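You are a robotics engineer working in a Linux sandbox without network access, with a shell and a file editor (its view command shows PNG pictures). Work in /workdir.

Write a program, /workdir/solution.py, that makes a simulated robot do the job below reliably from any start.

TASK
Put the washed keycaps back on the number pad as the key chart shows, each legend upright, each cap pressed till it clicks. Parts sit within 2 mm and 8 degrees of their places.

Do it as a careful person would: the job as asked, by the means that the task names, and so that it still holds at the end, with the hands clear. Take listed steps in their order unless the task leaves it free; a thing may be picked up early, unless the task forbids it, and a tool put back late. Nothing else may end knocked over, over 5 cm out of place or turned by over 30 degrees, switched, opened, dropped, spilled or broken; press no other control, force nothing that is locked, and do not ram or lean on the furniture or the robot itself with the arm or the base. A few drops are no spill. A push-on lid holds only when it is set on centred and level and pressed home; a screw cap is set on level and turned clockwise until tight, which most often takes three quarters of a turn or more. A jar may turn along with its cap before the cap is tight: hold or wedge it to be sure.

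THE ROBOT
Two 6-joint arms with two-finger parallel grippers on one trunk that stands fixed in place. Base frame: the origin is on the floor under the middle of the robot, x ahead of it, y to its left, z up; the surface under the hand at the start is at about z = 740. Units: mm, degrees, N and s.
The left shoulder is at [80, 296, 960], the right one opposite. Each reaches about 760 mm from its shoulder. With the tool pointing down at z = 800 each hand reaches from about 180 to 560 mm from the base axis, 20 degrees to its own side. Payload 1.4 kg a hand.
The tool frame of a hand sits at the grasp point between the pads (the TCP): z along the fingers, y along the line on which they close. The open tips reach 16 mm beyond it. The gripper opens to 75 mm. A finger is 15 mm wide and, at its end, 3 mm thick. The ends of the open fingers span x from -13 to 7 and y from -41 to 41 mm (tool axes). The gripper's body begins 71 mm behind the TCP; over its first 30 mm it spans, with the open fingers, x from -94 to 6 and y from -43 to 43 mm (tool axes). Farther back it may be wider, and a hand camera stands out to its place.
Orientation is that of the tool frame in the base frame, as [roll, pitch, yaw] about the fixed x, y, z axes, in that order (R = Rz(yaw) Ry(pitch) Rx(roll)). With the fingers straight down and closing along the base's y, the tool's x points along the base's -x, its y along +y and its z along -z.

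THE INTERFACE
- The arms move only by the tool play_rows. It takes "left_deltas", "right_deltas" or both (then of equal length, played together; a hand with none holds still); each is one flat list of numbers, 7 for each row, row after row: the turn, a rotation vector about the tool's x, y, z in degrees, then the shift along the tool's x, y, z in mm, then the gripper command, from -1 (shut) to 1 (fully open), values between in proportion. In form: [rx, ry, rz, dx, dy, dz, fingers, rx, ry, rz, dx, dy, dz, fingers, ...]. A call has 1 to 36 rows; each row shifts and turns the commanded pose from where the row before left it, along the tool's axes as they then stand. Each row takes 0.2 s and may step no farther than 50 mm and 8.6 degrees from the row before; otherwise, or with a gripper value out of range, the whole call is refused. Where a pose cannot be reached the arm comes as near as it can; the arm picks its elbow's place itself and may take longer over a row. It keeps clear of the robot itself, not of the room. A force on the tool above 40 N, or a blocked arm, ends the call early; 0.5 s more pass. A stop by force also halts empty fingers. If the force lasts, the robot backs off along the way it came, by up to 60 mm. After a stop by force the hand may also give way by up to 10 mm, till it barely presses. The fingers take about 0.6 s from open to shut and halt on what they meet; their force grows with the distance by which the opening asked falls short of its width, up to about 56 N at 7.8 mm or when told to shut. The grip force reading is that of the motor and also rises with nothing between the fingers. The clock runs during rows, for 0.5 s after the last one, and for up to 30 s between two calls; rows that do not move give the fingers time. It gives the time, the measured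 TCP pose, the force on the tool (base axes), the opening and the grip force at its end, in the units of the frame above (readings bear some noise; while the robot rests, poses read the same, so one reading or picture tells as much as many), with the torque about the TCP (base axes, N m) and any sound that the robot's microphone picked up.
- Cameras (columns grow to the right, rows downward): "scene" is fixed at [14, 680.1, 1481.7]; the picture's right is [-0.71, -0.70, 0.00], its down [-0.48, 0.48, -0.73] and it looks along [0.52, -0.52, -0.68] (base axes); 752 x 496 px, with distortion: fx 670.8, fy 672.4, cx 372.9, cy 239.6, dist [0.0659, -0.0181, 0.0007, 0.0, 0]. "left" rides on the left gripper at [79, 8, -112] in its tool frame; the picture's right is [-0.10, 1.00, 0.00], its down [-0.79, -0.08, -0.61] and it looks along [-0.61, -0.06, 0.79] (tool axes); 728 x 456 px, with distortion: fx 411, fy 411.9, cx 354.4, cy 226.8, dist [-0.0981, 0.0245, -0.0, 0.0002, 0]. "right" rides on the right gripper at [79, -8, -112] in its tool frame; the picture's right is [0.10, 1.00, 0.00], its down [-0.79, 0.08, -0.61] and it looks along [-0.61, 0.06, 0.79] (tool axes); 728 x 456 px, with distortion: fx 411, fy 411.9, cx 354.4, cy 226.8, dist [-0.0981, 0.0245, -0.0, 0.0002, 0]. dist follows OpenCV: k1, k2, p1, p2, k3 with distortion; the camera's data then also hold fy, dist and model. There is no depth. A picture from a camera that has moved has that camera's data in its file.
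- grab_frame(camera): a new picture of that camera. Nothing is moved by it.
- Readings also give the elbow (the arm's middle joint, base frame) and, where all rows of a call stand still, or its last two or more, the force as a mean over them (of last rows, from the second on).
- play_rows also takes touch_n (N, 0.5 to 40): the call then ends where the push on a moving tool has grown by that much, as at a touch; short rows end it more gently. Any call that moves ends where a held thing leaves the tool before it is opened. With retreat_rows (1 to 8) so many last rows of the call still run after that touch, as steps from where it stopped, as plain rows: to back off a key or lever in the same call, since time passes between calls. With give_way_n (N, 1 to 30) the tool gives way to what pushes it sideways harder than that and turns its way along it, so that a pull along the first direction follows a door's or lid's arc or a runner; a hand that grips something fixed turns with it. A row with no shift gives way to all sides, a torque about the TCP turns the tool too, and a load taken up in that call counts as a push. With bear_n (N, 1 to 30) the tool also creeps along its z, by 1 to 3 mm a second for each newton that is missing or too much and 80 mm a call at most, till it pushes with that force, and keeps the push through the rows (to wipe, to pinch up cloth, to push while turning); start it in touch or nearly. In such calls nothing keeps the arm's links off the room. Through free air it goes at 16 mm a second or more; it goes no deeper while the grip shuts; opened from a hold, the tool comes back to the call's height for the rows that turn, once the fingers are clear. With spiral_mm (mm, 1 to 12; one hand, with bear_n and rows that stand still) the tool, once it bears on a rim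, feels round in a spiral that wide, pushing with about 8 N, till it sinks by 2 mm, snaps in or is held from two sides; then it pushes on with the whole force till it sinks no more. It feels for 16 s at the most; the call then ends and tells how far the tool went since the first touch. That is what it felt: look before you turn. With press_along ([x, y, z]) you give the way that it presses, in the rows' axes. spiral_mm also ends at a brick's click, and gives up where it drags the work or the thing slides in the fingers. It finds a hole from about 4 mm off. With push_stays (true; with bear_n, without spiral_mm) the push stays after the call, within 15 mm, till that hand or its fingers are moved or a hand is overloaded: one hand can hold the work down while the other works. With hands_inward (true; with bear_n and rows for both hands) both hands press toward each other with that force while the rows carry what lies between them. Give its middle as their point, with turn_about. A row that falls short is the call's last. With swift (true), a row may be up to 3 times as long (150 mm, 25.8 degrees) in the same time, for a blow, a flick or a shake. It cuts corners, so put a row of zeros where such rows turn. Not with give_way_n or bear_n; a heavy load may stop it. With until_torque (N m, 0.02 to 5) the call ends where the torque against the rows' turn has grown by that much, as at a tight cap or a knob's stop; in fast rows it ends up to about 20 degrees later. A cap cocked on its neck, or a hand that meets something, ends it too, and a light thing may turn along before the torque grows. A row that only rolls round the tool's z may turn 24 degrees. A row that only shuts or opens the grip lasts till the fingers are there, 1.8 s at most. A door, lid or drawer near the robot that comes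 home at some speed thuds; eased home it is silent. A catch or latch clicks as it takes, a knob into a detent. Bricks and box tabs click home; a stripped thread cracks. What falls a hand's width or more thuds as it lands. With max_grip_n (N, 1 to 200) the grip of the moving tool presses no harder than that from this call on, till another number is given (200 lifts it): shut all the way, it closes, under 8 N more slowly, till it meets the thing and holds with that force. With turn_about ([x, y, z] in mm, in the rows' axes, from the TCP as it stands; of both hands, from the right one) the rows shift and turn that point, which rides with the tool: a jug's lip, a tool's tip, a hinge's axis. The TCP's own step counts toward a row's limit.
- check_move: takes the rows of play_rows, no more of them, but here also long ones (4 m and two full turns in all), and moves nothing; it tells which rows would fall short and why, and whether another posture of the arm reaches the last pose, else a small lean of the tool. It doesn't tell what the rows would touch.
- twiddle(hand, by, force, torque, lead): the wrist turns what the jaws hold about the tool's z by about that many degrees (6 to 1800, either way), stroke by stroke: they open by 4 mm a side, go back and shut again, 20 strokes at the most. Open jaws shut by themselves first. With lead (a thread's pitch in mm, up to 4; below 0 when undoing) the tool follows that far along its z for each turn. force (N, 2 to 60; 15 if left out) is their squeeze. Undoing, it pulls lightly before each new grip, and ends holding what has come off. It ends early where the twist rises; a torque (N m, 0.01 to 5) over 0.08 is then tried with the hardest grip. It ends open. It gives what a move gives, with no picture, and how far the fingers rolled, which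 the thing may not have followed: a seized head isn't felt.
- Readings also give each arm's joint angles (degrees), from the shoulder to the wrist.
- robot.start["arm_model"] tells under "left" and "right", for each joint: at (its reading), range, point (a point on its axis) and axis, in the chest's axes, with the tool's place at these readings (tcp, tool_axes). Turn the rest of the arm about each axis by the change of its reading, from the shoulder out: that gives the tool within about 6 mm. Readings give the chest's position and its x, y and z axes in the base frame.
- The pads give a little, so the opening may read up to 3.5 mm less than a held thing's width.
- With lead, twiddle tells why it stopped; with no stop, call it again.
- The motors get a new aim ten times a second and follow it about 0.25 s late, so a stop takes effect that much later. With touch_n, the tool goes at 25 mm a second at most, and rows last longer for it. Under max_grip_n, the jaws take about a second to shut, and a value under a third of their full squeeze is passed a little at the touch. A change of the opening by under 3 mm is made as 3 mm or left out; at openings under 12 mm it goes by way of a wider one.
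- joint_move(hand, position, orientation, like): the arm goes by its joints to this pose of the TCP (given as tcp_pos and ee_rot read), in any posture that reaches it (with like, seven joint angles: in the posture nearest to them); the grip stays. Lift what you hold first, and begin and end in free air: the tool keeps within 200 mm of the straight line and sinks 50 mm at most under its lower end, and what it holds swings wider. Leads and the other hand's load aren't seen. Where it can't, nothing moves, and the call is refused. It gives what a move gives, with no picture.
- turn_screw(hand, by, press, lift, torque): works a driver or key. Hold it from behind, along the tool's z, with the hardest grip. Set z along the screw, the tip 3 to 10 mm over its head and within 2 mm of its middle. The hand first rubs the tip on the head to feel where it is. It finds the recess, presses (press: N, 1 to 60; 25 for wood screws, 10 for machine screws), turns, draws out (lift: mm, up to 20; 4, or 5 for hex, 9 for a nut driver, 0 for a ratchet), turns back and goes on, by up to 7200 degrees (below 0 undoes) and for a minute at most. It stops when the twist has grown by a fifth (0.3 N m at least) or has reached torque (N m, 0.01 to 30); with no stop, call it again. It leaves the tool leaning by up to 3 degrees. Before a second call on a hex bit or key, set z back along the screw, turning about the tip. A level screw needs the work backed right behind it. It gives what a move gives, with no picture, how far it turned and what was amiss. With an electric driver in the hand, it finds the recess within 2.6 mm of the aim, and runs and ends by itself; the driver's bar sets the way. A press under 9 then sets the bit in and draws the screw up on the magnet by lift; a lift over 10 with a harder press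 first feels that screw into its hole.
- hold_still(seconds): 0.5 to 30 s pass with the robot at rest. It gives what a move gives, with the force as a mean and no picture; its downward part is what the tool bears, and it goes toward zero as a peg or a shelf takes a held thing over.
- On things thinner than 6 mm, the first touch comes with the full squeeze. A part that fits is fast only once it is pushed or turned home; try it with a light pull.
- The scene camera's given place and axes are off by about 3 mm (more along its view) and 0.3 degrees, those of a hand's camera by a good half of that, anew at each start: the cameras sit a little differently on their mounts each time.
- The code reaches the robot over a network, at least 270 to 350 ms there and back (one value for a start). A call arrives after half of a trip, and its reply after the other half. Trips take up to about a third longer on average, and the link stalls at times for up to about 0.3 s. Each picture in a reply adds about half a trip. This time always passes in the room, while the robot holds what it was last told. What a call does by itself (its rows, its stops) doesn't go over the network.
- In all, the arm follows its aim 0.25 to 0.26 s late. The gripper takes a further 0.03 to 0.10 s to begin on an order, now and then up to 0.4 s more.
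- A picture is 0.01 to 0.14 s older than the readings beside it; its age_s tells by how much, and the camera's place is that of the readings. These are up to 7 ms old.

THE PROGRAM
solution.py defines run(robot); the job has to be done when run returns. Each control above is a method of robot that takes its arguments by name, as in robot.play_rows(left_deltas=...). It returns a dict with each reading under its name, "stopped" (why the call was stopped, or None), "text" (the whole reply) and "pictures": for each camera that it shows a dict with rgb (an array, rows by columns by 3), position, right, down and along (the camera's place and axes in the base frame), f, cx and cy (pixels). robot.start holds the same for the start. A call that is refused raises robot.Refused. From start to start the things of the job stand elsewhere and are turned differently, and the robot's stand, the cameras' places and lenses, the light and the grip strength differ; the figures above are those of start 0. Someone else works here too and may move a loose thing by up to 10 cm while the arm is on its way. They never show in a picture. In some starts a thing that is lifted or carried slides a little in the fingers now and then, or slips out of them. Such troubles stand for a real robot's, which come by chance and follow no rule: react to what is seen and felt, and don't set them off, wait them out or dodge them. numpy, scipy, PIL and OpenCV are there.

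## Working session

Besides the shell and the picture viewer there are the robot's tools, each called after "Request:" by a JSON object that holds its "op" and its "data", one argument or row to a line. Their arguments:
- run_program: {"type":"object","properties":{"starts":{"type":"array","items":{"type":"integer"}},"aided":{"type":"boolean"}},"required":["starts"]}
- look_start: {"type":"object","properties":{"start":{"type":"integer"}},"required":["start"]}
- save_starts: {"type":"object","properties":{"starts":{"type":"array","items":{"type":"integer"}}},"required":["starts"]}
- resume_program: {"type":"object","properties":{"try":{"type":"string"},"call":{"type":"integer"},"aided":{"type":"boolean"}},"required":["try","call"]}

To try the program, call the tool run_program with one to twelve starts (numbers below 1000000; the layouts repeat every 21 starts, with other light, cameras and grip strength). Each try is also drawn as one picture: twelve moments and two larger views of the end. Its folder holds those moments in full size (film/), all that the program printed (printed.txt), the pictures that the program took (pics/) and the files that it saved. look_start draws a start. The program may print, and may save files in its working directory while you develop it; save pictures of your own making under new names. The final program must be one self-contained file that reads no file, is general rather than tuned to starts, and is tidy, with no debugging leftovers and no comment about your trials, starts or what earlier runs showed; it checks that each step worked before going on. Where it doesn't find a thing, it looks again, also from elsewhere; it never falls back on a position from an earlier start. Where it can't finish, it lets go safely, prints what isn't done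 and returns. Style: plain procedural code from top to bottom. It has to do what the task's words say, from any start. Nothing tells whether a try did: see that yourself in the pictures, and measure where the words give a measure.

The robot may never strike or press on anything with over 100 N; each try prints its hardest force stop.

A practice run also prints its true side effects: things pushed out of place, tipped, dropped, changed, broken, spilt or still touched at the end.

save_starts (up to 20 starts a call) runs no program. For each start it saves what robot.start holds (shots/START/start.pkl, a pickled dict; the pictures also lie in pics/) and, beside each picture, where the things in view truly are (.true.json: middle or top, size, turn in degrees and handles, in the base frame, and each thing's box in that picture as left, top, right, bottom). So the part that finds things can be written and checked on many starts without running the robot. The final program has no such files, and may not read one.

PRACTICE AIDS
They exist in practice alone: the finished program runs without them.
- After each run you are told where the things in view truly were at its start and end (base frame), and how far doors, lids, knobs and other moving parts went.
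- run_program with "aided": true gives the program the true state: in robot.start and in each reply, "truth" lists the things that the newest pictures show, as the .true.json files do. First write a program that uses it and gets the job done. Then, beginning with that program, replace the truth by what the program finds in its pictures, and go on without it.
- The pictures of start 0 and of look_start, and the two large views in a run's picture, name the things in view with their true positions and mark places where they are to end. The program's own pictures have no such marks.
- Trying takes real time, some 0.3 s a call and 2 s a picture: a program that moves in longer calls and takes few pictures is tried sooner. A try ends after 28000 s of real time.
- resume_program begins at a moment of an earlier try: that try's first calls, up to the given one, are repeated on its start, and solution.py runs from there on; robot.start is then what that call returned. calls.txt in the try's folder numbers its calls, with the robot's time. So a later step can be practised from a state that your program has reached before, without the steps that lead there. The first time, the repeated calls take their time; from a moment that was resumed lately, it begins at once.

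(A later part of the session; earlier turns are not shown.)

```bash
cd /workdir && ls && wc -l src/*.py && cat dev/build.sh && cat src/a_geom.py src/c_motion.py
```

```text
dev
pics
runs
shots
solution.py
src
start0
  145 src/a_geom.py
  203 src/b_edges.py
  189 src/c_motion.py
  139 src/d_see.py
   62 src/e_legend.py
  163 src/f_world.py
  171 src/g_plan.py
  266 src/h_act.py
   52 src/z_dev.py
 1390 total
#!/bin/bash
# usage: build.sh [extra.py]  -> development build
cd /workdir; cat src/[a-y]_*.py src/z_dev.py > dev/lib.py; cat dev/lib.py $1 > solution.py
"""Put the keycaps back on the number pad, guided by the hand cameras.

Units are mm and degrees. Poses are 4 x 4 matrices. A cap's frame sits in the middle
of its underside, x towards the top of its legend; the pad's frame sits on the table
under the middle of the keys, x towards the maker's name.
"""
from types import SimpleNamespace

import cv2
import numpy as np
from numpy.linalg import inv, norm
from scipy.ndimage import gaussian_filter1d, maximum_filter1d
from scipy.optimize import linear_sum_assignment

TABLE_Z = 740.0
PITCH = 19.05
PLATE_Z = 16.0
STEM_TOP = 28.3
SEAT_Z = 24.0
CAP_HEIGHT = 12.3

# The key chart: row (towards the back) and column (towards the left), in key pitches.
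CHART = {"Num": (2, 1.5), "/": (2, 0.5), "*": (2, -0.5), "-": (2, -1.5),
         "7": (1, 1.5), "8": (1, 0.5), "9": (1, -0.5), "+": (0.5, -1.5),
         "4": (0, 1.5), "5": (0, 0.5), "6": (0, -0.5),
         "1": (-1, 1.5), "2": (-1, 0.5), "3": (-1, -0.5), "Enter": (-1.5, -1.5),
         "0": (-2, 1), ".": (-2, -0.5)}

MAT, CASE, PLATE, BLACK, RED, LIGHT, DARK, ORANGE, FINGER = range(9)
COLOURS = np.array([(62, 108, 78), (60, 74, 92), (130, 138, 132), (22, 26, 28), (125, 35, 35),
                    (128, 143, 114), (56, 70, 66), (160, 85, 25), (38, 42, 40)], float)

HANDS = ("left", "right")
JOINTS = [0, 1, 3, 4, 5, 6]
FRICTION = np.array([0.38, 1.4, 0.55, 0.55, 0.45, 0.45])
SHOULDER_OUT, UPPER_ARM, FOREARM, WRIST_LINK, WRIST, STRAIGHT_ELBOW = 20, 264, 252.2, 74, (-44, 0, -166.25), 13.76
MOUNT = {"left": (-28.46, -31.36, 91.76, 79, 8, -112), "right": (-30.59, -27.72, 81.1, 79, -8, -112)}

S = SimpleNamespace()


# ---------------------------------------------------------------- poses

def turn(vector):
    return cv2.Rodrigues(np.radians(np.asarray(vector, float)))[0]


def turn_vector(R):
    sine = np.array([R[2, 1] - R[1, 2], R[0, 2] - R[2, 0], R[1, 0] - R[0, 1]]) / 2
    size, cosine = norm(sine), (np.trace(R) - 1) / 2
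    if cosine < -0.99:
        return np.degrees(cv2.Rodrigues(np.ascontiguousarray(R))[0].ravel())
    return np.degrees(sine * (np.arctan2(size, cosine) / size if size > 1e-9 else 1))


def frame(R, position):
    T = np.eye(4)
    T[:3, :3], T[:3, 3] = R, position
    return T


def pose(six):
    return frame(turn(six[:3]), six[3:])


def six(T):
    return np.r_[turn_vector(T[:3, :3]), T[:3, 3]]


def shift(x, y, z):
    return frame(np.eye(3), (x, y, z))


def flat(x, y, yaw, z=TABLE_Z):
    return pose((0, 0, yaw, x, y, z))


def yaw_of(T):
    return np.degrees(np.arctan2(T[1, 0], T[0, 0]))


def wrap(angle, period=360):
    return (angle + period / 2) % period - period / 2


def apply(T, points):
    return np.asarray(points, float) @ T[:3, :3].T + T[:3, 3]


def difference(A, B):
    """The turn and the shift, in the outer frame, that take pose B to pose A."""
    return np.r_[turn_vector(A[:3, :3] @ B[:3, :3].T), A[:3, 3] - B[:3, 3]]


def moved(T, change):
    return frame(turn(change[:3]) @ T[:3, :3], T[:3, 3] + change[3:])


# ---------------------------------------------------------------- arm kinematics

def forward(hand, q):
    """The tool's pose at joint angles q, and its change for a degree of each joint."""
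    model = S.robot.start["arm_model"][hand]
    R, t, points, axes = np.eye(3), np.array(S.robot.start["chest position"]), [], []
    for angle, i in zip(q, JOINTS):
        axis, point = np.array(model["axis"][i]), np.array(model["point"][i])
        axis /= norm(axis)
        points.append(R @ point + t)
        axes.append(R @ axis)
        step = turn(axis * (angle - model["at"][i]))
        t, R = t + R @ (point - step @ point), R @ step
    u, _, v = np.linalg.svd(R @ np.array(model["tool_axes"]).T)
    T = frame(u @ v, R @ model["tcp"] + t)
    return T, np.c_[axes, np.radians(np.cross(axes, T[:3, 3] - points))].T


def arm_base(hand):
    return np.add(S.robot.start["chest position"], S.robot.start["arm_model"][hand]["point"][0]) * (1, 1, 0)


def inverse(hand, T):
    """Joint angles for a tool pose, elbow up. Beyond its reach the arm points at the pose."""
    mirror = 1 if hand == "left" else -1
    wrist = apply(T, WRIST) - arm_base(hand)
    heading = np.degrees(np.arctan2(wrist[1], wrist[0]))
    M = turn((0, 0, -heading)) @ T[:3, :3] * (-1, 1, -1)
    pitch, side, roll = np.arctan2(M[0, 2], M[2, 2]), -np.arcsin(M[1, 2]), np.arctan2(M[1, 0], M[1, 1])
    out = norm(wrist[:2]) + WRIST_LINK * np.sin(pitch) - SHOULDER_OUT
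    up = wrist[2] + WRIST_LINK * np.cos(pitch) - S.robot.start["chest position"][2]
    bend = np.arccos(np.clip((out ** 2 + up ** 2 - UPPER_ARM ** 2 - FOREARM ** 2) / (2 * UPPER_ARM * FOREARM), -1, 1))
    lean = np.arctan2(out, up) - np.arctan2(FOREARM * np.sin(bend), UPPER_ARM + FOREARM * np.cos(bend))
    lean, bend, pitch, side, roll = np.degrees([lean, bend, pitch, side, roll])
    bend += STRAIGHT_ELBOW
    return np.array([-mirror * heading, lean, bend, 180 + pitch - lean - bend, 90 + mirror * side, mirror * roll])


def read_pose(reply, hand):
    roll, pitch, yaw = reply[hand + "_ee_rot"]
    return frame(turn((0, 0, yaw)) @ turn((0, pitch, 0)) @ turn((roll, 0, 0)), reply[hand + "_tcp_pos"])


def read_camera(picture):
    return frame(np.c_[picture["right"], picture["down"], picture["along"]], picture["position"])


# ---------------------------------------------------------------- where the hands truly are

# Per arm the filter holds: four joint offsets that turn the tool, an offset of its place in the base
# and in the tool frame, five terms that vary with posture, and a local rest that fades as the arm moves.
ARM_SPREAD = np.r_[0.8, 3.5, 3.5, 3.5, [4] * 6, [2] * 5]
LOCAL_SPREAD = np.array([0.35, 0.35, 0.35, 1.5, 1.5, 1.5])
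ARM_STATE = {"left": slice(0, 21), "right": slice(21, 42)}
LOCAL_STATE = {"left": slice(15, 21), "right": slice(36, 42)}
PAD_STATE = slice(42, 45)


def error_terms(hand, q):
    """How the filter's state turns and shifts the tool at joint angles q."""
    T, J = forward(hand, q)
    terms = np.zeros((6, 45))
    arm = terms[:, ARM_STATE[hand]]
    arm[:3, :4] = J[:3, [0, 3, 4, 5]]
    arm[3:, 4:15] = np.c_[np.eye(3), T[:3, :3] - S.home[hand][0][:3, :3], (J - S.home[hand][1])[3:, :5]]
    arm[:, 15:] = np.eye(6)
    return terms


def pose_at(hand, q):
    """Where the tool truly stands at the joint readings q."""
    return moved(forward(hand, q)[0], error_terms(hand, q) @ S.state)


def tool_pose(hand):
    return moved(S.read[hand], error_terms(hand, S.joints[hand]) @ S.state)


def camera_pose(hand):
    return tool_pose(hand) @ S.mount[hand]


def joints_for(hand, T):
    """The joint readings at which the tool truly stands at T."""
    q = inverse(hand, T)
    for _ in range(2):
        q = inverse(hand, moved(T, -error_terms(hand, q) @ S.state))
    return q


def pad_pose():
    return flat(*S.state[PAD_STATE])


def learn(hand, seen, on_pad=False):
    """Update the filter from a fitted thing that lies flat on the table, or from the pad as a landmark."""
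    tool = tool_pose(hand)
    found = tool @ S.mount[hand] @ seen.T
    expected = pad_pose() if on_pad else flat(found[0, 3], found[1, 3], yaw_of(found))
    terms = error_terms(hand, S.joints[hand])
    terms[3:] += np.radians(np.cross(terms[:3].T, found[:3, 3] - tool[:3, 3])).T
    terms[[3, 4, 2], PAD_STATE] = -np.eye(3)
    axes = np.kron(np.eye(2), found[:3, :3])
    floor = np.diag(np.square([0.15] * 3 + [0.2] * 3 if on_pad else [2] * 3 + [0.5] * 3))
    noise = axes @ inv(seen.information + 1e-4 * np.eye(6)) @ axes.T * 0.6 + floor
    rows = slice(None) if on_pad else [0, 1, 5]
    terms, noise, error = terms[rows], noise[rows][:, rows], difference(expected, found)[rows]
    gain = S.doubt @ terms.T @ inv(terms @ S.doubt @ terms.T + noise)
    S.state = S.state + gain @ error
    S.doubt = S.doubt - gain @ terms @ S.doubt
    S.doubt = (S.doubt + S.doubt.T) / 2


def take_pose(hand, T, q):
    """Note a new reading of the tool's pose; what was learnt locally fades with the way gone."""
    at, J = forward(hand, q)
    q = q + np.linalg.solve(J, difference(T, at))
    keep, local = np.exp(-(norm(q - S.joints[hand]) + 0.2) / 25), LOCAL_STATE[hand]
    S.state[local] *= keep
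    S.doubt[local] *= keep
    S.doubt[:, local] *= keep
    S.doubt[local, local] += np.diag((1 - keep ** 2) * LOCAL_SPREAD ** 2)
    S.read[hand], S.joints[hand] = T, q


def take_reading(reply):
    S.reading = reply
    for hand in HANDS:
        take_pose(hand, read_pose(reply, hand), np.array(reply[hand + "_joint angles"])[JOINTS])


def begin(robot):
    S.robot, S.reading = robot, robot.start
    S.read = {hand: read_pose(robot.start, hand) for hand in HANDS}
    S.joints = {hand: np.array(robot.start[hand + "_joint angles"])[JOINTS] for hand in HANDS}
    S.given_mount = {hand: inv(S.read[hand]) @ read_camera(robot.start["pictures"][hand]) for hand in HANDS}
    S.aim, S.aim_joints = dict(S.read), dict(S.joints)
    S.opening = {hand: S.reading[hand + "_width"] for hand in HANDS}
    S.mount = {hand: pose(MOUNT[hand]) for hand in HANDS}
    S.calibrated = {hand: 0 for hand in HANDS}
    S.seated, S.wanted, S.caps, S.held, S.pad_found = set(), {}, [], None, False
    S.bare, S.parked = np.zeros(MAP.shape[:2], bool), set()
    S.unknown, S.views = search_area(), survey_views()
    S.home = {hand: forward(hand, (0, 40, 80, 40, 90, 0)) for hand in HANDS}
    S.friction = {hand: FRICTION.copy() for hand in HANDS}
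    S.side = {hand: np.zeros(6) for hand in HANDS}
    S.goal = dict(S.joints)
    S.state = np.zeros(45)
    S.doubt = np.diag(np.r_[ARM_SPREAD, LOCAL_SPREAD, ARM_SPREAD, LOCAL_SPREAD, 100, 100, 20] ** 2)


# ---------------------------------------------------------------- moving

APPROACH = np.array([1, 1, 1, -1, 1, 1])
SIDEWAYS = np.array([1, 0, 0, 0, 1, 1])


def play(hand, path, opening=None, **options):
    """Lead the joints through a list of angles, a row each, with their friction made up for.

    An entry may also be a new opening of the fingers. Gives what was heard."""
    S.wanted.pop(hand, None)
    S.parked.discard(hand)
    if opening is not None:
        S.opening[hand] = opening
    rows = []
    for q in path:
        if np.ndim(q) == 0:
            S.opening[hand], q = q, S.goal[hand]
        S.side[hand] = np.clip(S.side[hand] + (q - S.goal[hand]) / 0.1, -1, 1)
        aim = q + S.side[hand] * S.friction[hand]
        step = six(inv(S.aim[hand]) @ forward(hand, aim)[0])
        parts = int(max(norm(step[:3]) / 7.5, norm(step[3:]) / 40)) + 1
        for between in np.linspace(S.aim_joints[hand], aim, parts + 1)[1:]:
            T = forward(hand, between)[0]
            rows.append([*six(inv(S.aim[hand]) @ T), min(S.opening[hand] / 37.5 - 1, 1)])
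            S.aim[hand] = T
        S.goal[hand], S.aim_joints[hand] = np.array(q, float), aim
    heard = ""
    for first in range(0, len(rows), 36):
        take_reading(S.robot.play_rows(**{hand + "_deltas": np.ravel(rows[first:first + 36]).tolist()}, **options))
        heard += " ".join(line for line in S.reading["text"].splitlines() if line.startswith("heard"))
        if S.reading["stopped"]:
            S.aim[hand], S.aim_joints[hand], S.goal[hand] = S.read[hand], S.joints[hand], S.joints[hand]
            S.side[hand] = np.zeros(6)
            break
    trace(hand, len(rows))  #DEV
    return heard


def grip_pose(tilt, ahead, height):
    """The tool's pose over a point: leaning outwards, the fingers' lowest corners so far ahead and above."""
    R = turn((0, 180 - tilt, 0))
    return frame(R, (ahead, 0, height) - R @ TIP)


def eased(start, end, count):
    return [start + (end - start) * (1 - np.cos(a)) / 2 for a in np.linspace(0, np.pi, count + 1)[1:]]


def descent(hand, T, rise):
    """A way down on to a pose that leaves each joint on the same side of its friction."""
    q, top = joints_for(hand, T), joints_for(hand, shift(0, 0, rise) @ T)
    top = np.where(SIDEWAYS, q, top)
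    back = top - 0.5 * SIDEWAYS
    return [back, back, top] + [top + (q - top) * part for part in (0.3, 0.55, 0.75, 0.9, 1, 1)]


def settle(hand, T, rise, opening=None):
    path = descent(hand, T, rise)
    play(hand, path, opening)
    S.wanted[hand] = path[-1]


def rise(hand, height):
    """Go straight up from where the tool stands."""
    T = pose_at(hand, S.goal[hand])
    path = [joints_for(hand, shift(0, 0, height * part) @ T) for part in (0.04, 0.1, 0.2, 0.35, 0.55, 0.8, 1)]
    play(hand, [np.where(SIDEWAYS, S.goal[hand], q) for q in path])


def push(hand, T, depths):
    """Aim the tool at these depths below a pose; what it meets is pressed by the joints' spring."""
    q = joints_for(hand, T)
    down = (q - joints_for(hand, shift(0, 0, 10) @ T)) / 10
    return play(hand, [np.where(SIDEWAYS, S.goal[hand], q + down * depth) for depth in depths])


def ease_off(hand):
    """Take the push off the tool, so that it stays where it is when the fingers open."""
    start, end = S.aim_joints[hand], S.joints[hand]
    friction, S.friction[hand] = S.friction[hand], np.zeros(6)
    play(hand, [(start + end) / 2, end, end])
    S.friction[hand], S.side[hand] = friction, np.zeros(6)
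```

```bash
cd /workdir && cat src/b_edges.py src/d_see.py
```

```text
# ---------------------------------------------------------------- solid models

EDGES = np.array([(0, 1), (1, 2), (2, 3), (3, 0), (4, 5), (5, 6), (6, 7), (7, 4), (0, 4), (1, 5), (2, 6), (3, 7)])
FACES = np.array([(0, 1, 5), (1, 2, 6), (2, 3, 7), (3, 0, 4), (4, 5, 6), (0, 2, 1)])
TOP_FACE = 4


def block(middle, foot, top, z0, z1):
    """The eight corners of a tapered block with the given half sizes at foot and top."""
    signs = np.array([(1, 1), (-1, 1), (-1, -1), (1, -1)])
    return np.r_[np.c_[signs * foot + middle, [z0] * 4], np.c_[signs * top + middle, [z1] * 4]]


def colour_of(key):
    return ORANGE if key == "Enter" else DARK if key in ("Num", "/", "*", "-", "+") else LIGHT


def extra_size(key):
    return np.array([key in ("+", "Enter"), key == "0"]) * PITCH / 2


def cap_model(key):
    extra = extra_size(key)
    return block((0, 0), 9 + extra, 6.87 + extra, 0, CAP_HEIGHT)[None], np.array([colour_of(key)])


def seat(key):
    return shift(*np.multiply(CHART[key], PITCH), SEAT_Z)


def pad_model(seated):
    solids = [block((5.27, 0), (62, 46.13), (62, 46.13), 2, PLATE_Z - 0.8),
              block((0, 0), (48.62, 39.05), (48.62, 39.05), PLATE_Z - 0.02, PLATE_Z)]
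    colours = [CASE, PLATE]
    for key in CHART:
        at = seat(key)[:2, 3]
        solids.append(block(at, 6.96, 5.32, PLATE_Z, PLATE_Z + 4.67))
        solids.append(block(at, (2.6, 3.35), (2.6, 3.35), PLATE_Z + 4.67, PLATE_Z + 8.04))
        colours += [BLACK, RED]
        if key in seated:
            solids.append(apply(seat(key), cap_model(key)[0][0]))
            colours.append(colour_of(key))
        else:
            solids += [block(at, half, half, PLATE_Z + 8.04, STEM_TOP) for half in ((1.95, 0.55), (0.55, 1.95))]
            colours += [RED, RED]
    return np.array(solids), np.array(colours)


TIP = np.array([6.4, 0, 15.0])


def gripper_model(width):
    """Both fingers and the gripper's body, in the tool frame."""
    solids = []
    for inner in (-width / 2 - 1e-3, width / 2 + 1e-3):
        rings = [[(front, inner, z), (back, inner, z),
                  (back, inner + np.sign(inner) * thick, z), (front, inner + np.sign(inner) * thick, z)]
                 for front, back, thick, z in ((6.4, -5.3, 2.75, 14.8), (6.2, -25.4, 7.56, -11.3), (7, -42.8, 23.95, -53.2))]
        solids += [rings[1] + rings[0], rings[2] + rings[1]]
    half = (50, 62)
    solids.append(block((-44, 0), half, half, -85, -57))
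    return np.array(solids, float), np.full(5, FINGER)


def placed(T, model):
    return apply(T, model[0]), model[1]


def joined(models):
    return np.concatenate([m[0] for m in models]), np.concatenate([m[1] for m in models])


# ---------------------------------------------------------------- fitting models to a picture

def contrast(a, b):
    """The direction of the change of colour from b to a; against the mat, mostly what no shading of the other gives."""
    change = COLOURS[a] - COLOURS[b]
    if MAT in (a, b) and FINGER not in (a, b):
        other = COLOURS[a + b - MAT] / norm(COLOURS[a + b - MAT])
        change = change - SHADE * (change @ other) * other
    return change / max(norm(change), 1)


SHADE = 0.85
CONTRAST = np.array([[contrast(a, b) for b in range(len(COLOURS))] for a in range(len(COLOURS))])


def project(picture, points):
    x, y = points[..., 0] / points[..., 2], points[..., 1] / points[..., 2]
    k1, k2, p1, p2, k3 = picture["dist"]
    r = x * x + y * y
    return np.stack([picture["f"] * (x * k + 2 * p1 * x * y + p2 * (r + 2 * x * x)) + picture["cx"],
                     picture["fy"] * (y * k + p1 * (r + 2 * y * y) + 2 * p2 * x * y) + picture["cy"]], -1)


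def rays(picture, pixels):
    K = np.array([[picture["f"], 0, picture["cx"]], [0, picture["fy"], picture["cy"]], [0, 0, 1]])
    plain = cv2.undistortPoints(np.asarray(pixels, float).reshape(-1, 1, 2), K, np.asarray(picture["dist"], float))
    return np.c_[plain[:, 0], np.ones(len(plain))]


def cast(solids, directions):
    """For each ray from the camera: the depth, solid and face that it meets first."""
    a, b, c = (solids[:, FACES[:, i]] for i in range(3))
    normals = np.cross(b - a, c - a)
    normals *= np.sign((normals * (a - solids.mean(1)[:, None])).sum(2))[..., None]
    offsets = (normals * a).sum(2)
    outline = solids[..., :2] / np.maximum(solids[..., 2:], 1)
    depth, solid, face = np.full(len(directions), 1e9), np.full(len(directions), -1), np.zeros(len(directions), int)
    x, y = directions[:, 0], directions[:, 1]
    for i, (low, high) in enumerate(zip(outline.min(1), outline.max(1))):
        k = np.nonzero((x >= low[0]) & (x <= high[0]) & (y >= low[1]) & (y <= high[1]))[0]
        slope = directions[k] @ normals[i].T
        t = offsets[i] / np.where(abs(slope) < 1e-9, 1e-9, slope)
        entry = np.where(slope < 0, t, 0)
        first = entry.max(1)
        hit = (first < np.where(slope >= 0, t, 1e9).min(1)) & (first < depth[k])
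        depth[k[hit]], solid[k[hit]], face[k[hit]] = first[hit], i, entry.argmax(1)[hit]
    return depth, solid, face


def edge_points(picture, scene, count, spacing=3.0):
    """Points on the visible edges of the scene's first solids, their normals, and the change of colour across."""
    solids, colours = scene
    starts, ends = (solids[:count, EDGES[:, i]].reshape(-1, 3) for i in range(2))
    across = ends / ends[:, 2:] - starts / starts[:, 2:]
    length = norm(across, axis=1) * picture["f"] * (np.minimum(starts[:, 2], ends[:, 2]) > 20)
    n = np.clip((length - 2) // spacing, 0, 150).astype(int)
    edge = np.repeat(np.arange(len(n)), n)
    part = (np.arange(len(edge)) - np.repeat(np.cumsum(n) - n, n) + 1) / (n[edge] + 1)
    points = starts[edge] + (ends - starts)[edge] * part[:, None]
    normals = across[edge][:, [1, 0, 2]] * (-1, 1, 0) / norm(across[edge], axis=1)[:, None]
    directions, pixels = points / points[:, 2:], project(picture, points)
    inside = ((pixels > 4) & (pixels < np.array(picture["rgb"].shape[1::-1]) - 5) & (abs(directions[:, :2]) < 1.2)).all(1)
    points, normals, directions = points[inside], normals[inside], directions[inside]
    probes = [directions + normals * offset / picture["f"] for offset in (0, 0.3, -0.3, 1.6, -1.6)]
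    depth, solid, _ = (a.reshape(5, -1) for a in cast(solids, np.vstack(probes)))
    seen = np.r_[colours, MAT][solid]
    good = (depth[0] > points[:, 2] - 0.3) & (seen[1] == seen[3]) & (seen[2] == seen[4]) & (seen[1] != seen[2])
    return points[good], normals[good], CONTRAST[seen[1], seen[2]][good]


def find_edges(picture, points, normals, change, reach):
    """Search across each model edge for the picture's edge: its place, direction and weight."""
    pixels = project(picture, points)
    normals = project(picture, points + normals * 0.01) - pixels
    normals /= norm(normals, axis=1)[:, None]
    steps = np.arange(-reach - 2, reach + 2.01, 0.25)
    line = (pixels[:, None] + normals[:, None] * steps[:, None]).astype(np.float32)
    values = cv2.remap(picture["rgb"], line[..., 0], line[..., 1], cv2.INTER_CUBIC, borderMode=cv2.BORDER_REPLICATE)
    profile = np.einsum("nsc,nc->ns", values, change)
    slope = gaussian_filter1d(profile, 2.5, axis=1, order=1) * 4
    i, k = np.arange(len(slope)), 8 + (slope * np.exp(-0.5 * (steps / (1.5 * reach)) ** 2))[:, 8:-8].argmax(1)
    for _ in range(2):
        k = k + np.where(slope[i, k + 1] > slope[i, k], 1, np.where(slope[i, k - 1] > slope[i, k], -1, 0))
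    before, peak, after = slope[i, k - 1], slope[i, k], slope[i, k + 1]
    offset = steps[k] + np.clip(0.5 * (before - after) / np.minimum(before - 2 * peak + after, -1e-6), -1, 1) / 4
    weight = np.minimum(peak / 10, 1) * ((peak > 2.5) & (peak >= before) & (peak >= after))
    return pixels + normals * offset[:, None], normals, weight


def slid(picture, T, model, others, reach):
    """Slide a model across the picture, by up to so many pixels, to where its edges match best."""
    points, normals, change = edge_points(picture, joined([placed(T, model)] + others), len(model[0]), 5.0)
    if len(points) < 10:
        return T
    smooth = cv2.GaussianBlur(picture["rgb"], (0, 0), 1.2)
    steps = np.arange(-reach, reach + 0.1, 1.5)
    moves = np.dstack(np.meshgrid(steps, steps)).reshape(-1, 2)
    pixels = project(picture, points)[:, None] + moves
    ahead, behind = (cv2.remap(smooth, (pixels + side * normals[:, None, :2]).astype(np.float32), None,
                               cv2.INTER_LINEAR, borderMode=cv2.BORDER_REPLICATE) for side in (1.5, -1.5))
    match = np.tanh(np.einsum("nsc,nc->ns", ahead - behind, change) / 25).mean(0)
    return shift(*moves[match.argmax()] * points[:, 2].mean() / picture["f"], 0) @ T


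def fit(picture, T, model, others, spread, reaches=(6, 4, 2, 2)):
    """Refine a model's pose T in the camera's frame by its edges.

    spread is how far T may be off, about and along the model's own axes. Gives the pose,
    the information that the picture holds on it, and the share and count of matching edges."""
    guess, prior = T, np.diag(1 / np.square(np.array(spread, float)))
    for reach in reaches:
        points, normals, change = edge_points(picture, joined([placed(T, model)] + others), len(model[0]))
        if len(points) < 10:
            return SimpleNamespace(T=guess, information=np.zeros((6, 6)), share=0.0, count=0)
        found, normals, strength = find_edges(picture, points, normals, change, reach)
        points = apply(inv(T), points)
        pixels = project(picture, apply(T, points))
        J = np.stack([((project(picture, apply(T @ pose(d / 100), points)) - pixels) * normals).sum(1) * 100
                      for d in np.eye(6)], 1)
        for _ in range(4):
            error = ((found - project(picture, apply(T, points))) * normals).sum(1)
            weight = strength / (1 + (4 * error / reach) ** 2)
            information = J.T @ (J * weight[:, None])
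            T = T @ pose(np.linalg.solve(information + prior, J.T @ (weight * error) + prior @ six(inv(T) @ guess)))
    good = (strength > 0) & (abs(error) < 0.8)
    if DEBUG:  #DEV
        picture.setdefault("marks", []).append((found - normals * error[:, None], good))  #DEV
    return SimpleNamespace(T=T, information=information, share=good.mean(), count=int(good.sum()))


# ---------------------------------------------------------------- finding things

def developed(picture):
    """A copy of the picture with its colours balanced on the green mat, and a mask of what is not mat."""
    rgb = picture["rgb"].astype(np.float32)
    smooth = cv2.GaussianBlur(rgb, (0, 0), 1.0)
    logs = np.log(smooth + 3)
    hue = logs[..., 1:2] - logs[..., ::2]
    green = (hue[..., 0] > 0.2) & (hue.sum(2) > 0.5) & (hue[..., 1] > 0.05)
    if not green.any():
        green[:] = True
    mask = (norm((hue - np.median(hue[green], axis=0)) * (0.8, 1.15), axis=2) > 0.25).astype(np.uint8)
    for operation in (cv2.MORPH_OPEN, cv2.MORPH_CLOSE):
        mask = cv2.morphologyEx(mask, operation, np.ones((3, 3), np.uint8))
    gain = COLOURS[MAT] / np.maximum(np.median(smooth[green], axis=0), 1)
    return dict(picture, rgb=rgb * gain.astype(np.float32), things=mask > 0)


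def snapshot(hand, tag=""):
    reply = S.robot.grab_frame(camera=hand)
    picture = developed(reply["pictures"][hand])
    take_pose(hand, read_camera(picture) @ inv(S.given_mount[hand]), S.joints[hand])
    if hand in S.wanted:
        print("      lag", S.aim_joints[hand] - S.joints[hand], "miss", difference(S.read[hand], forward(hand, S.wanted[hand])[0])[3:])  #DEV
        short = np.clip((S.wanted.pop(hand) - S.joints[hand]) * APPROACH, -0.5, 0.5)
        S.friction[hand] = np.clip(S.friction[hand] + 0.3 * short, 0.3 * FRICTION, 2 * FRICTION)
    keep(hand, picture, reply, tag)  #DEV
    return picture


def own_gripper(hand):
    return placed(inv(S.mount[hand]), gripper_model(S.reading[hand + "_width"]))


def calibrate(hand, picture):
    """Find how the camera truly sits on the hand, from the outline of the open fingers."""
    solids, colours = gripper_model(S.reading[hand + "_width"])
    given = inv(pose(MOUNT[hand]))
    seen = fit(picture, given, (solids[:4], colours[:4]), [placed(given, (solids[4:], colours[4:]))],
               (0.1, 0.1, 0.1, 4, 4, 4), (12, 8, 5, 3, 2, 2))
    if seen.count > S.calibrated[hand]:
        S.mount[hand], S.calibrated[hand] = inv(seen.T), seen.count
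    return seen


def outline_mask(picture, solids, margin=0):
    mask = np.zeros(picture["rgb"].shape[:2], np.uint8)
    for solid in solids:
        line = solid[EDGES[:, 0]] + (solid[EDGES[:, 1]] - solid[EDGES[:, 0]]) * np.linspace(0, 1, 5)[:, None, None]
        line = line[line[..., 2] > 5]
        line = line[(abs(line[:, :2]) < 1.6 * line[:, 2:]).all(1)]
        if len(line) > 2:
            hull = cv2.convexHull((project(picture, line) * 16).round().astype(np.int32))
            cv2.fillConvexPoly(mask, hull, 1, shift=4)
    return cv2.dilate(mask, np.ones((2 * margin + 1,) * 2, np.uint8)) > 0


def on_plane(picture, camera, pixel, z):
    direction = camera[:3, :3] @ rays(picture, pixel)[0]
    return camera[:3, 3] + direction * (z - camera[2, 3]) / min(direction[2], -0.05)


def sampled(picture, image, points):
    """The image at points given in the camera's frame; zero where they are out of view."""
    ahead = (abs(points[..., :2]) < 1.3 * points[..., 2:]).all(-1)
    pixels = np.where(ahead[..., None], project(picture, np.where(ahead[..., None], points, 1)), -9)
    return cv2.remap(np.asarray(image, np.float32), pixels.astype(np.float32), None, cv2.INTER_LINEAR)


def search_pad(hand, picture, front):
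    """Look for the pad anywhere in the picture, by comparing its drawn likeness with a view from above."""
    camera, model = camera_pose(hand), pad_model(S.seated)
    step, level = 1.5, TABLE_Z + 20
    x, y = np.meshgrid(np.arange(250, 800, step), np.arange(-250, 450, step), indexing="ij")
    points = apply(inv(camera), np.dstack([x, y, np.full_like(x, level)]))
    known = sampled(picture, ~outline_mask(picture, joined(front)[0], 5), points)[..., None] > 0.99
    view = (sampled(picture, picture["rgb"] / COLOURS[MAT], points) - 1) * known
    view = cv2.GaussianBlur(np.clip(view, -1, 1.2), (0, 0), 1.2)
    near = np.dstack([*np.meshgrid(*[np.arange(-60, 61) * step] * 2, indexing="ij"), np.zeros((121, 121))])
    guesses = []
    for yaw in range(-30, 31, 6):
        place = np.array([520, 100, level])
        for _ in range(2):
            directions = apply(inv(camera), place + near).reshape(-1, 3)
            solids = placed(inv(camera) @ flat(*place[:2], yaw), model)[0]
            hit = cast(solids, directions / np.maximum(directions[:, 2:], 1))[1]
            likeness = (COLOURS[np.r_[model[1], MAT][hit]] / COLOURS[MAT] - 1).reshape(121, 121, 3)
            likeness = cv2.GaussianBlur(likeness.astype(np.float32), (0, 0), 1.2)
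            match = cv2.matchTemplate(view, likeness, cv2.TM_CCORR_NORMED)
            i, j = np.unravel_index(np.nan_to_num(match).argmax(), match.shape)
            place = np.array([x[i + 60, 0], y[0, j + 60], level])
        guesses.append((match[i, j], flat(*place[:2], yaw)))
    guesses.sort(key=lambda guess: -guess[0])
    fits = [fit(picture, inv(camera) @ T, model, front, (6, 6, 6, 15, 15, 15), (8, 6, 4, 3, 2, 2))
            for _, T in guesses[:3]]
    return max(fits, key=lambda seen: seen.share * seen.count)


def fit_patch(picture, camera, patch, hidden, front):
    """Fit a cap to a patch of the picture that is of about a cap's size."""
    middle = np.argwhere(patch).mean(0)[::-1]
    place = on_plane(picture, camera, middle, TABLE_Z + 6)
    red, _, blue = np.median(picture["rgb"][patch], axis=0)
    kinds = ["Enter"] if blue < 0.58 * red else ["1", "0"] if blue < 1.06 * red else ["-", "+"]
    tries, size = [], patch.sum()
    for kind in kinds:
        for yaw in range(0, 180 if extra_size(kind).any() else 90, 10):
            T = flat(*place[:2], yaw)
            hull = cv2.convexHull(project(picture, apply(inv(camera) @ T, cap_model(kind)[0][0])).astype(np.float32))
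            moments = cv2.moments(hull)
            centre = np.array([moments["m10"], moments["m01"]]) / moments["m00"]
            T[:2, 3] += (place - on_plane(picture, camera, centre, TABLE_Z + 6))[:2]
            drawn = np.zeros(patch.shape, np.uint8)
            cv2.fillConvexPoly(drawn, ((hull + middle - centre) * 16).astype(np.int32), 1, shift=4)
            both = drawn[patch].sum()
            tries.append((both / (size + drawn[~hidden].sum() - both), kind, T))
    overlap, kind, T = max(tries, key=lambda t: t[0])
    seen = fit(picture, inv(camera) @ T, cap_model(kind), front, (1.5, 1.5, 10, 5, 5, 5), (4, 3, 2, 2))
    seen.kind, seen.overlap = kind, overlap
    return seen


def find_caps(hand, picture, front):
    """Fit a cap to each cap-sized patch on the mat; front lists the models of what else is in view."""
    camera, hidden = camera_pose(hand), outline_mask(picture, joined(front)[0], 4)
    rim = np.pad(hidden[3:-3, 3:-3], 3, constant_values=True)
    rim = cv2.dilate(rim.astype(np.uint8), np.ones((3, 3), np.uint8)) > 0
    count, labels, stats, middles = cv2.connectedComponentsWithStats((picture["things"] & ~hidden).astype(np.uint8))
    found = []
    for i in range(1, count):
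        distance = apply(inv(camera), on_plane(picture, camera, middles[i], TABLE_Z + 6))[2]
        if 150 < stats[i, 4] * (distance / picture["f"]) ** 2 < 1500 and distance < 450:
            seen = fit_patch(picture, camera, labels == i, hidden, front)
            seen.whole = not rim[labels == i].any() and seen.overlap > 0.7 and seen.share > 0.7
            if seen.overlap > 0.55 and seen.share > 0.5:
                found.append(seen)
    return found
```

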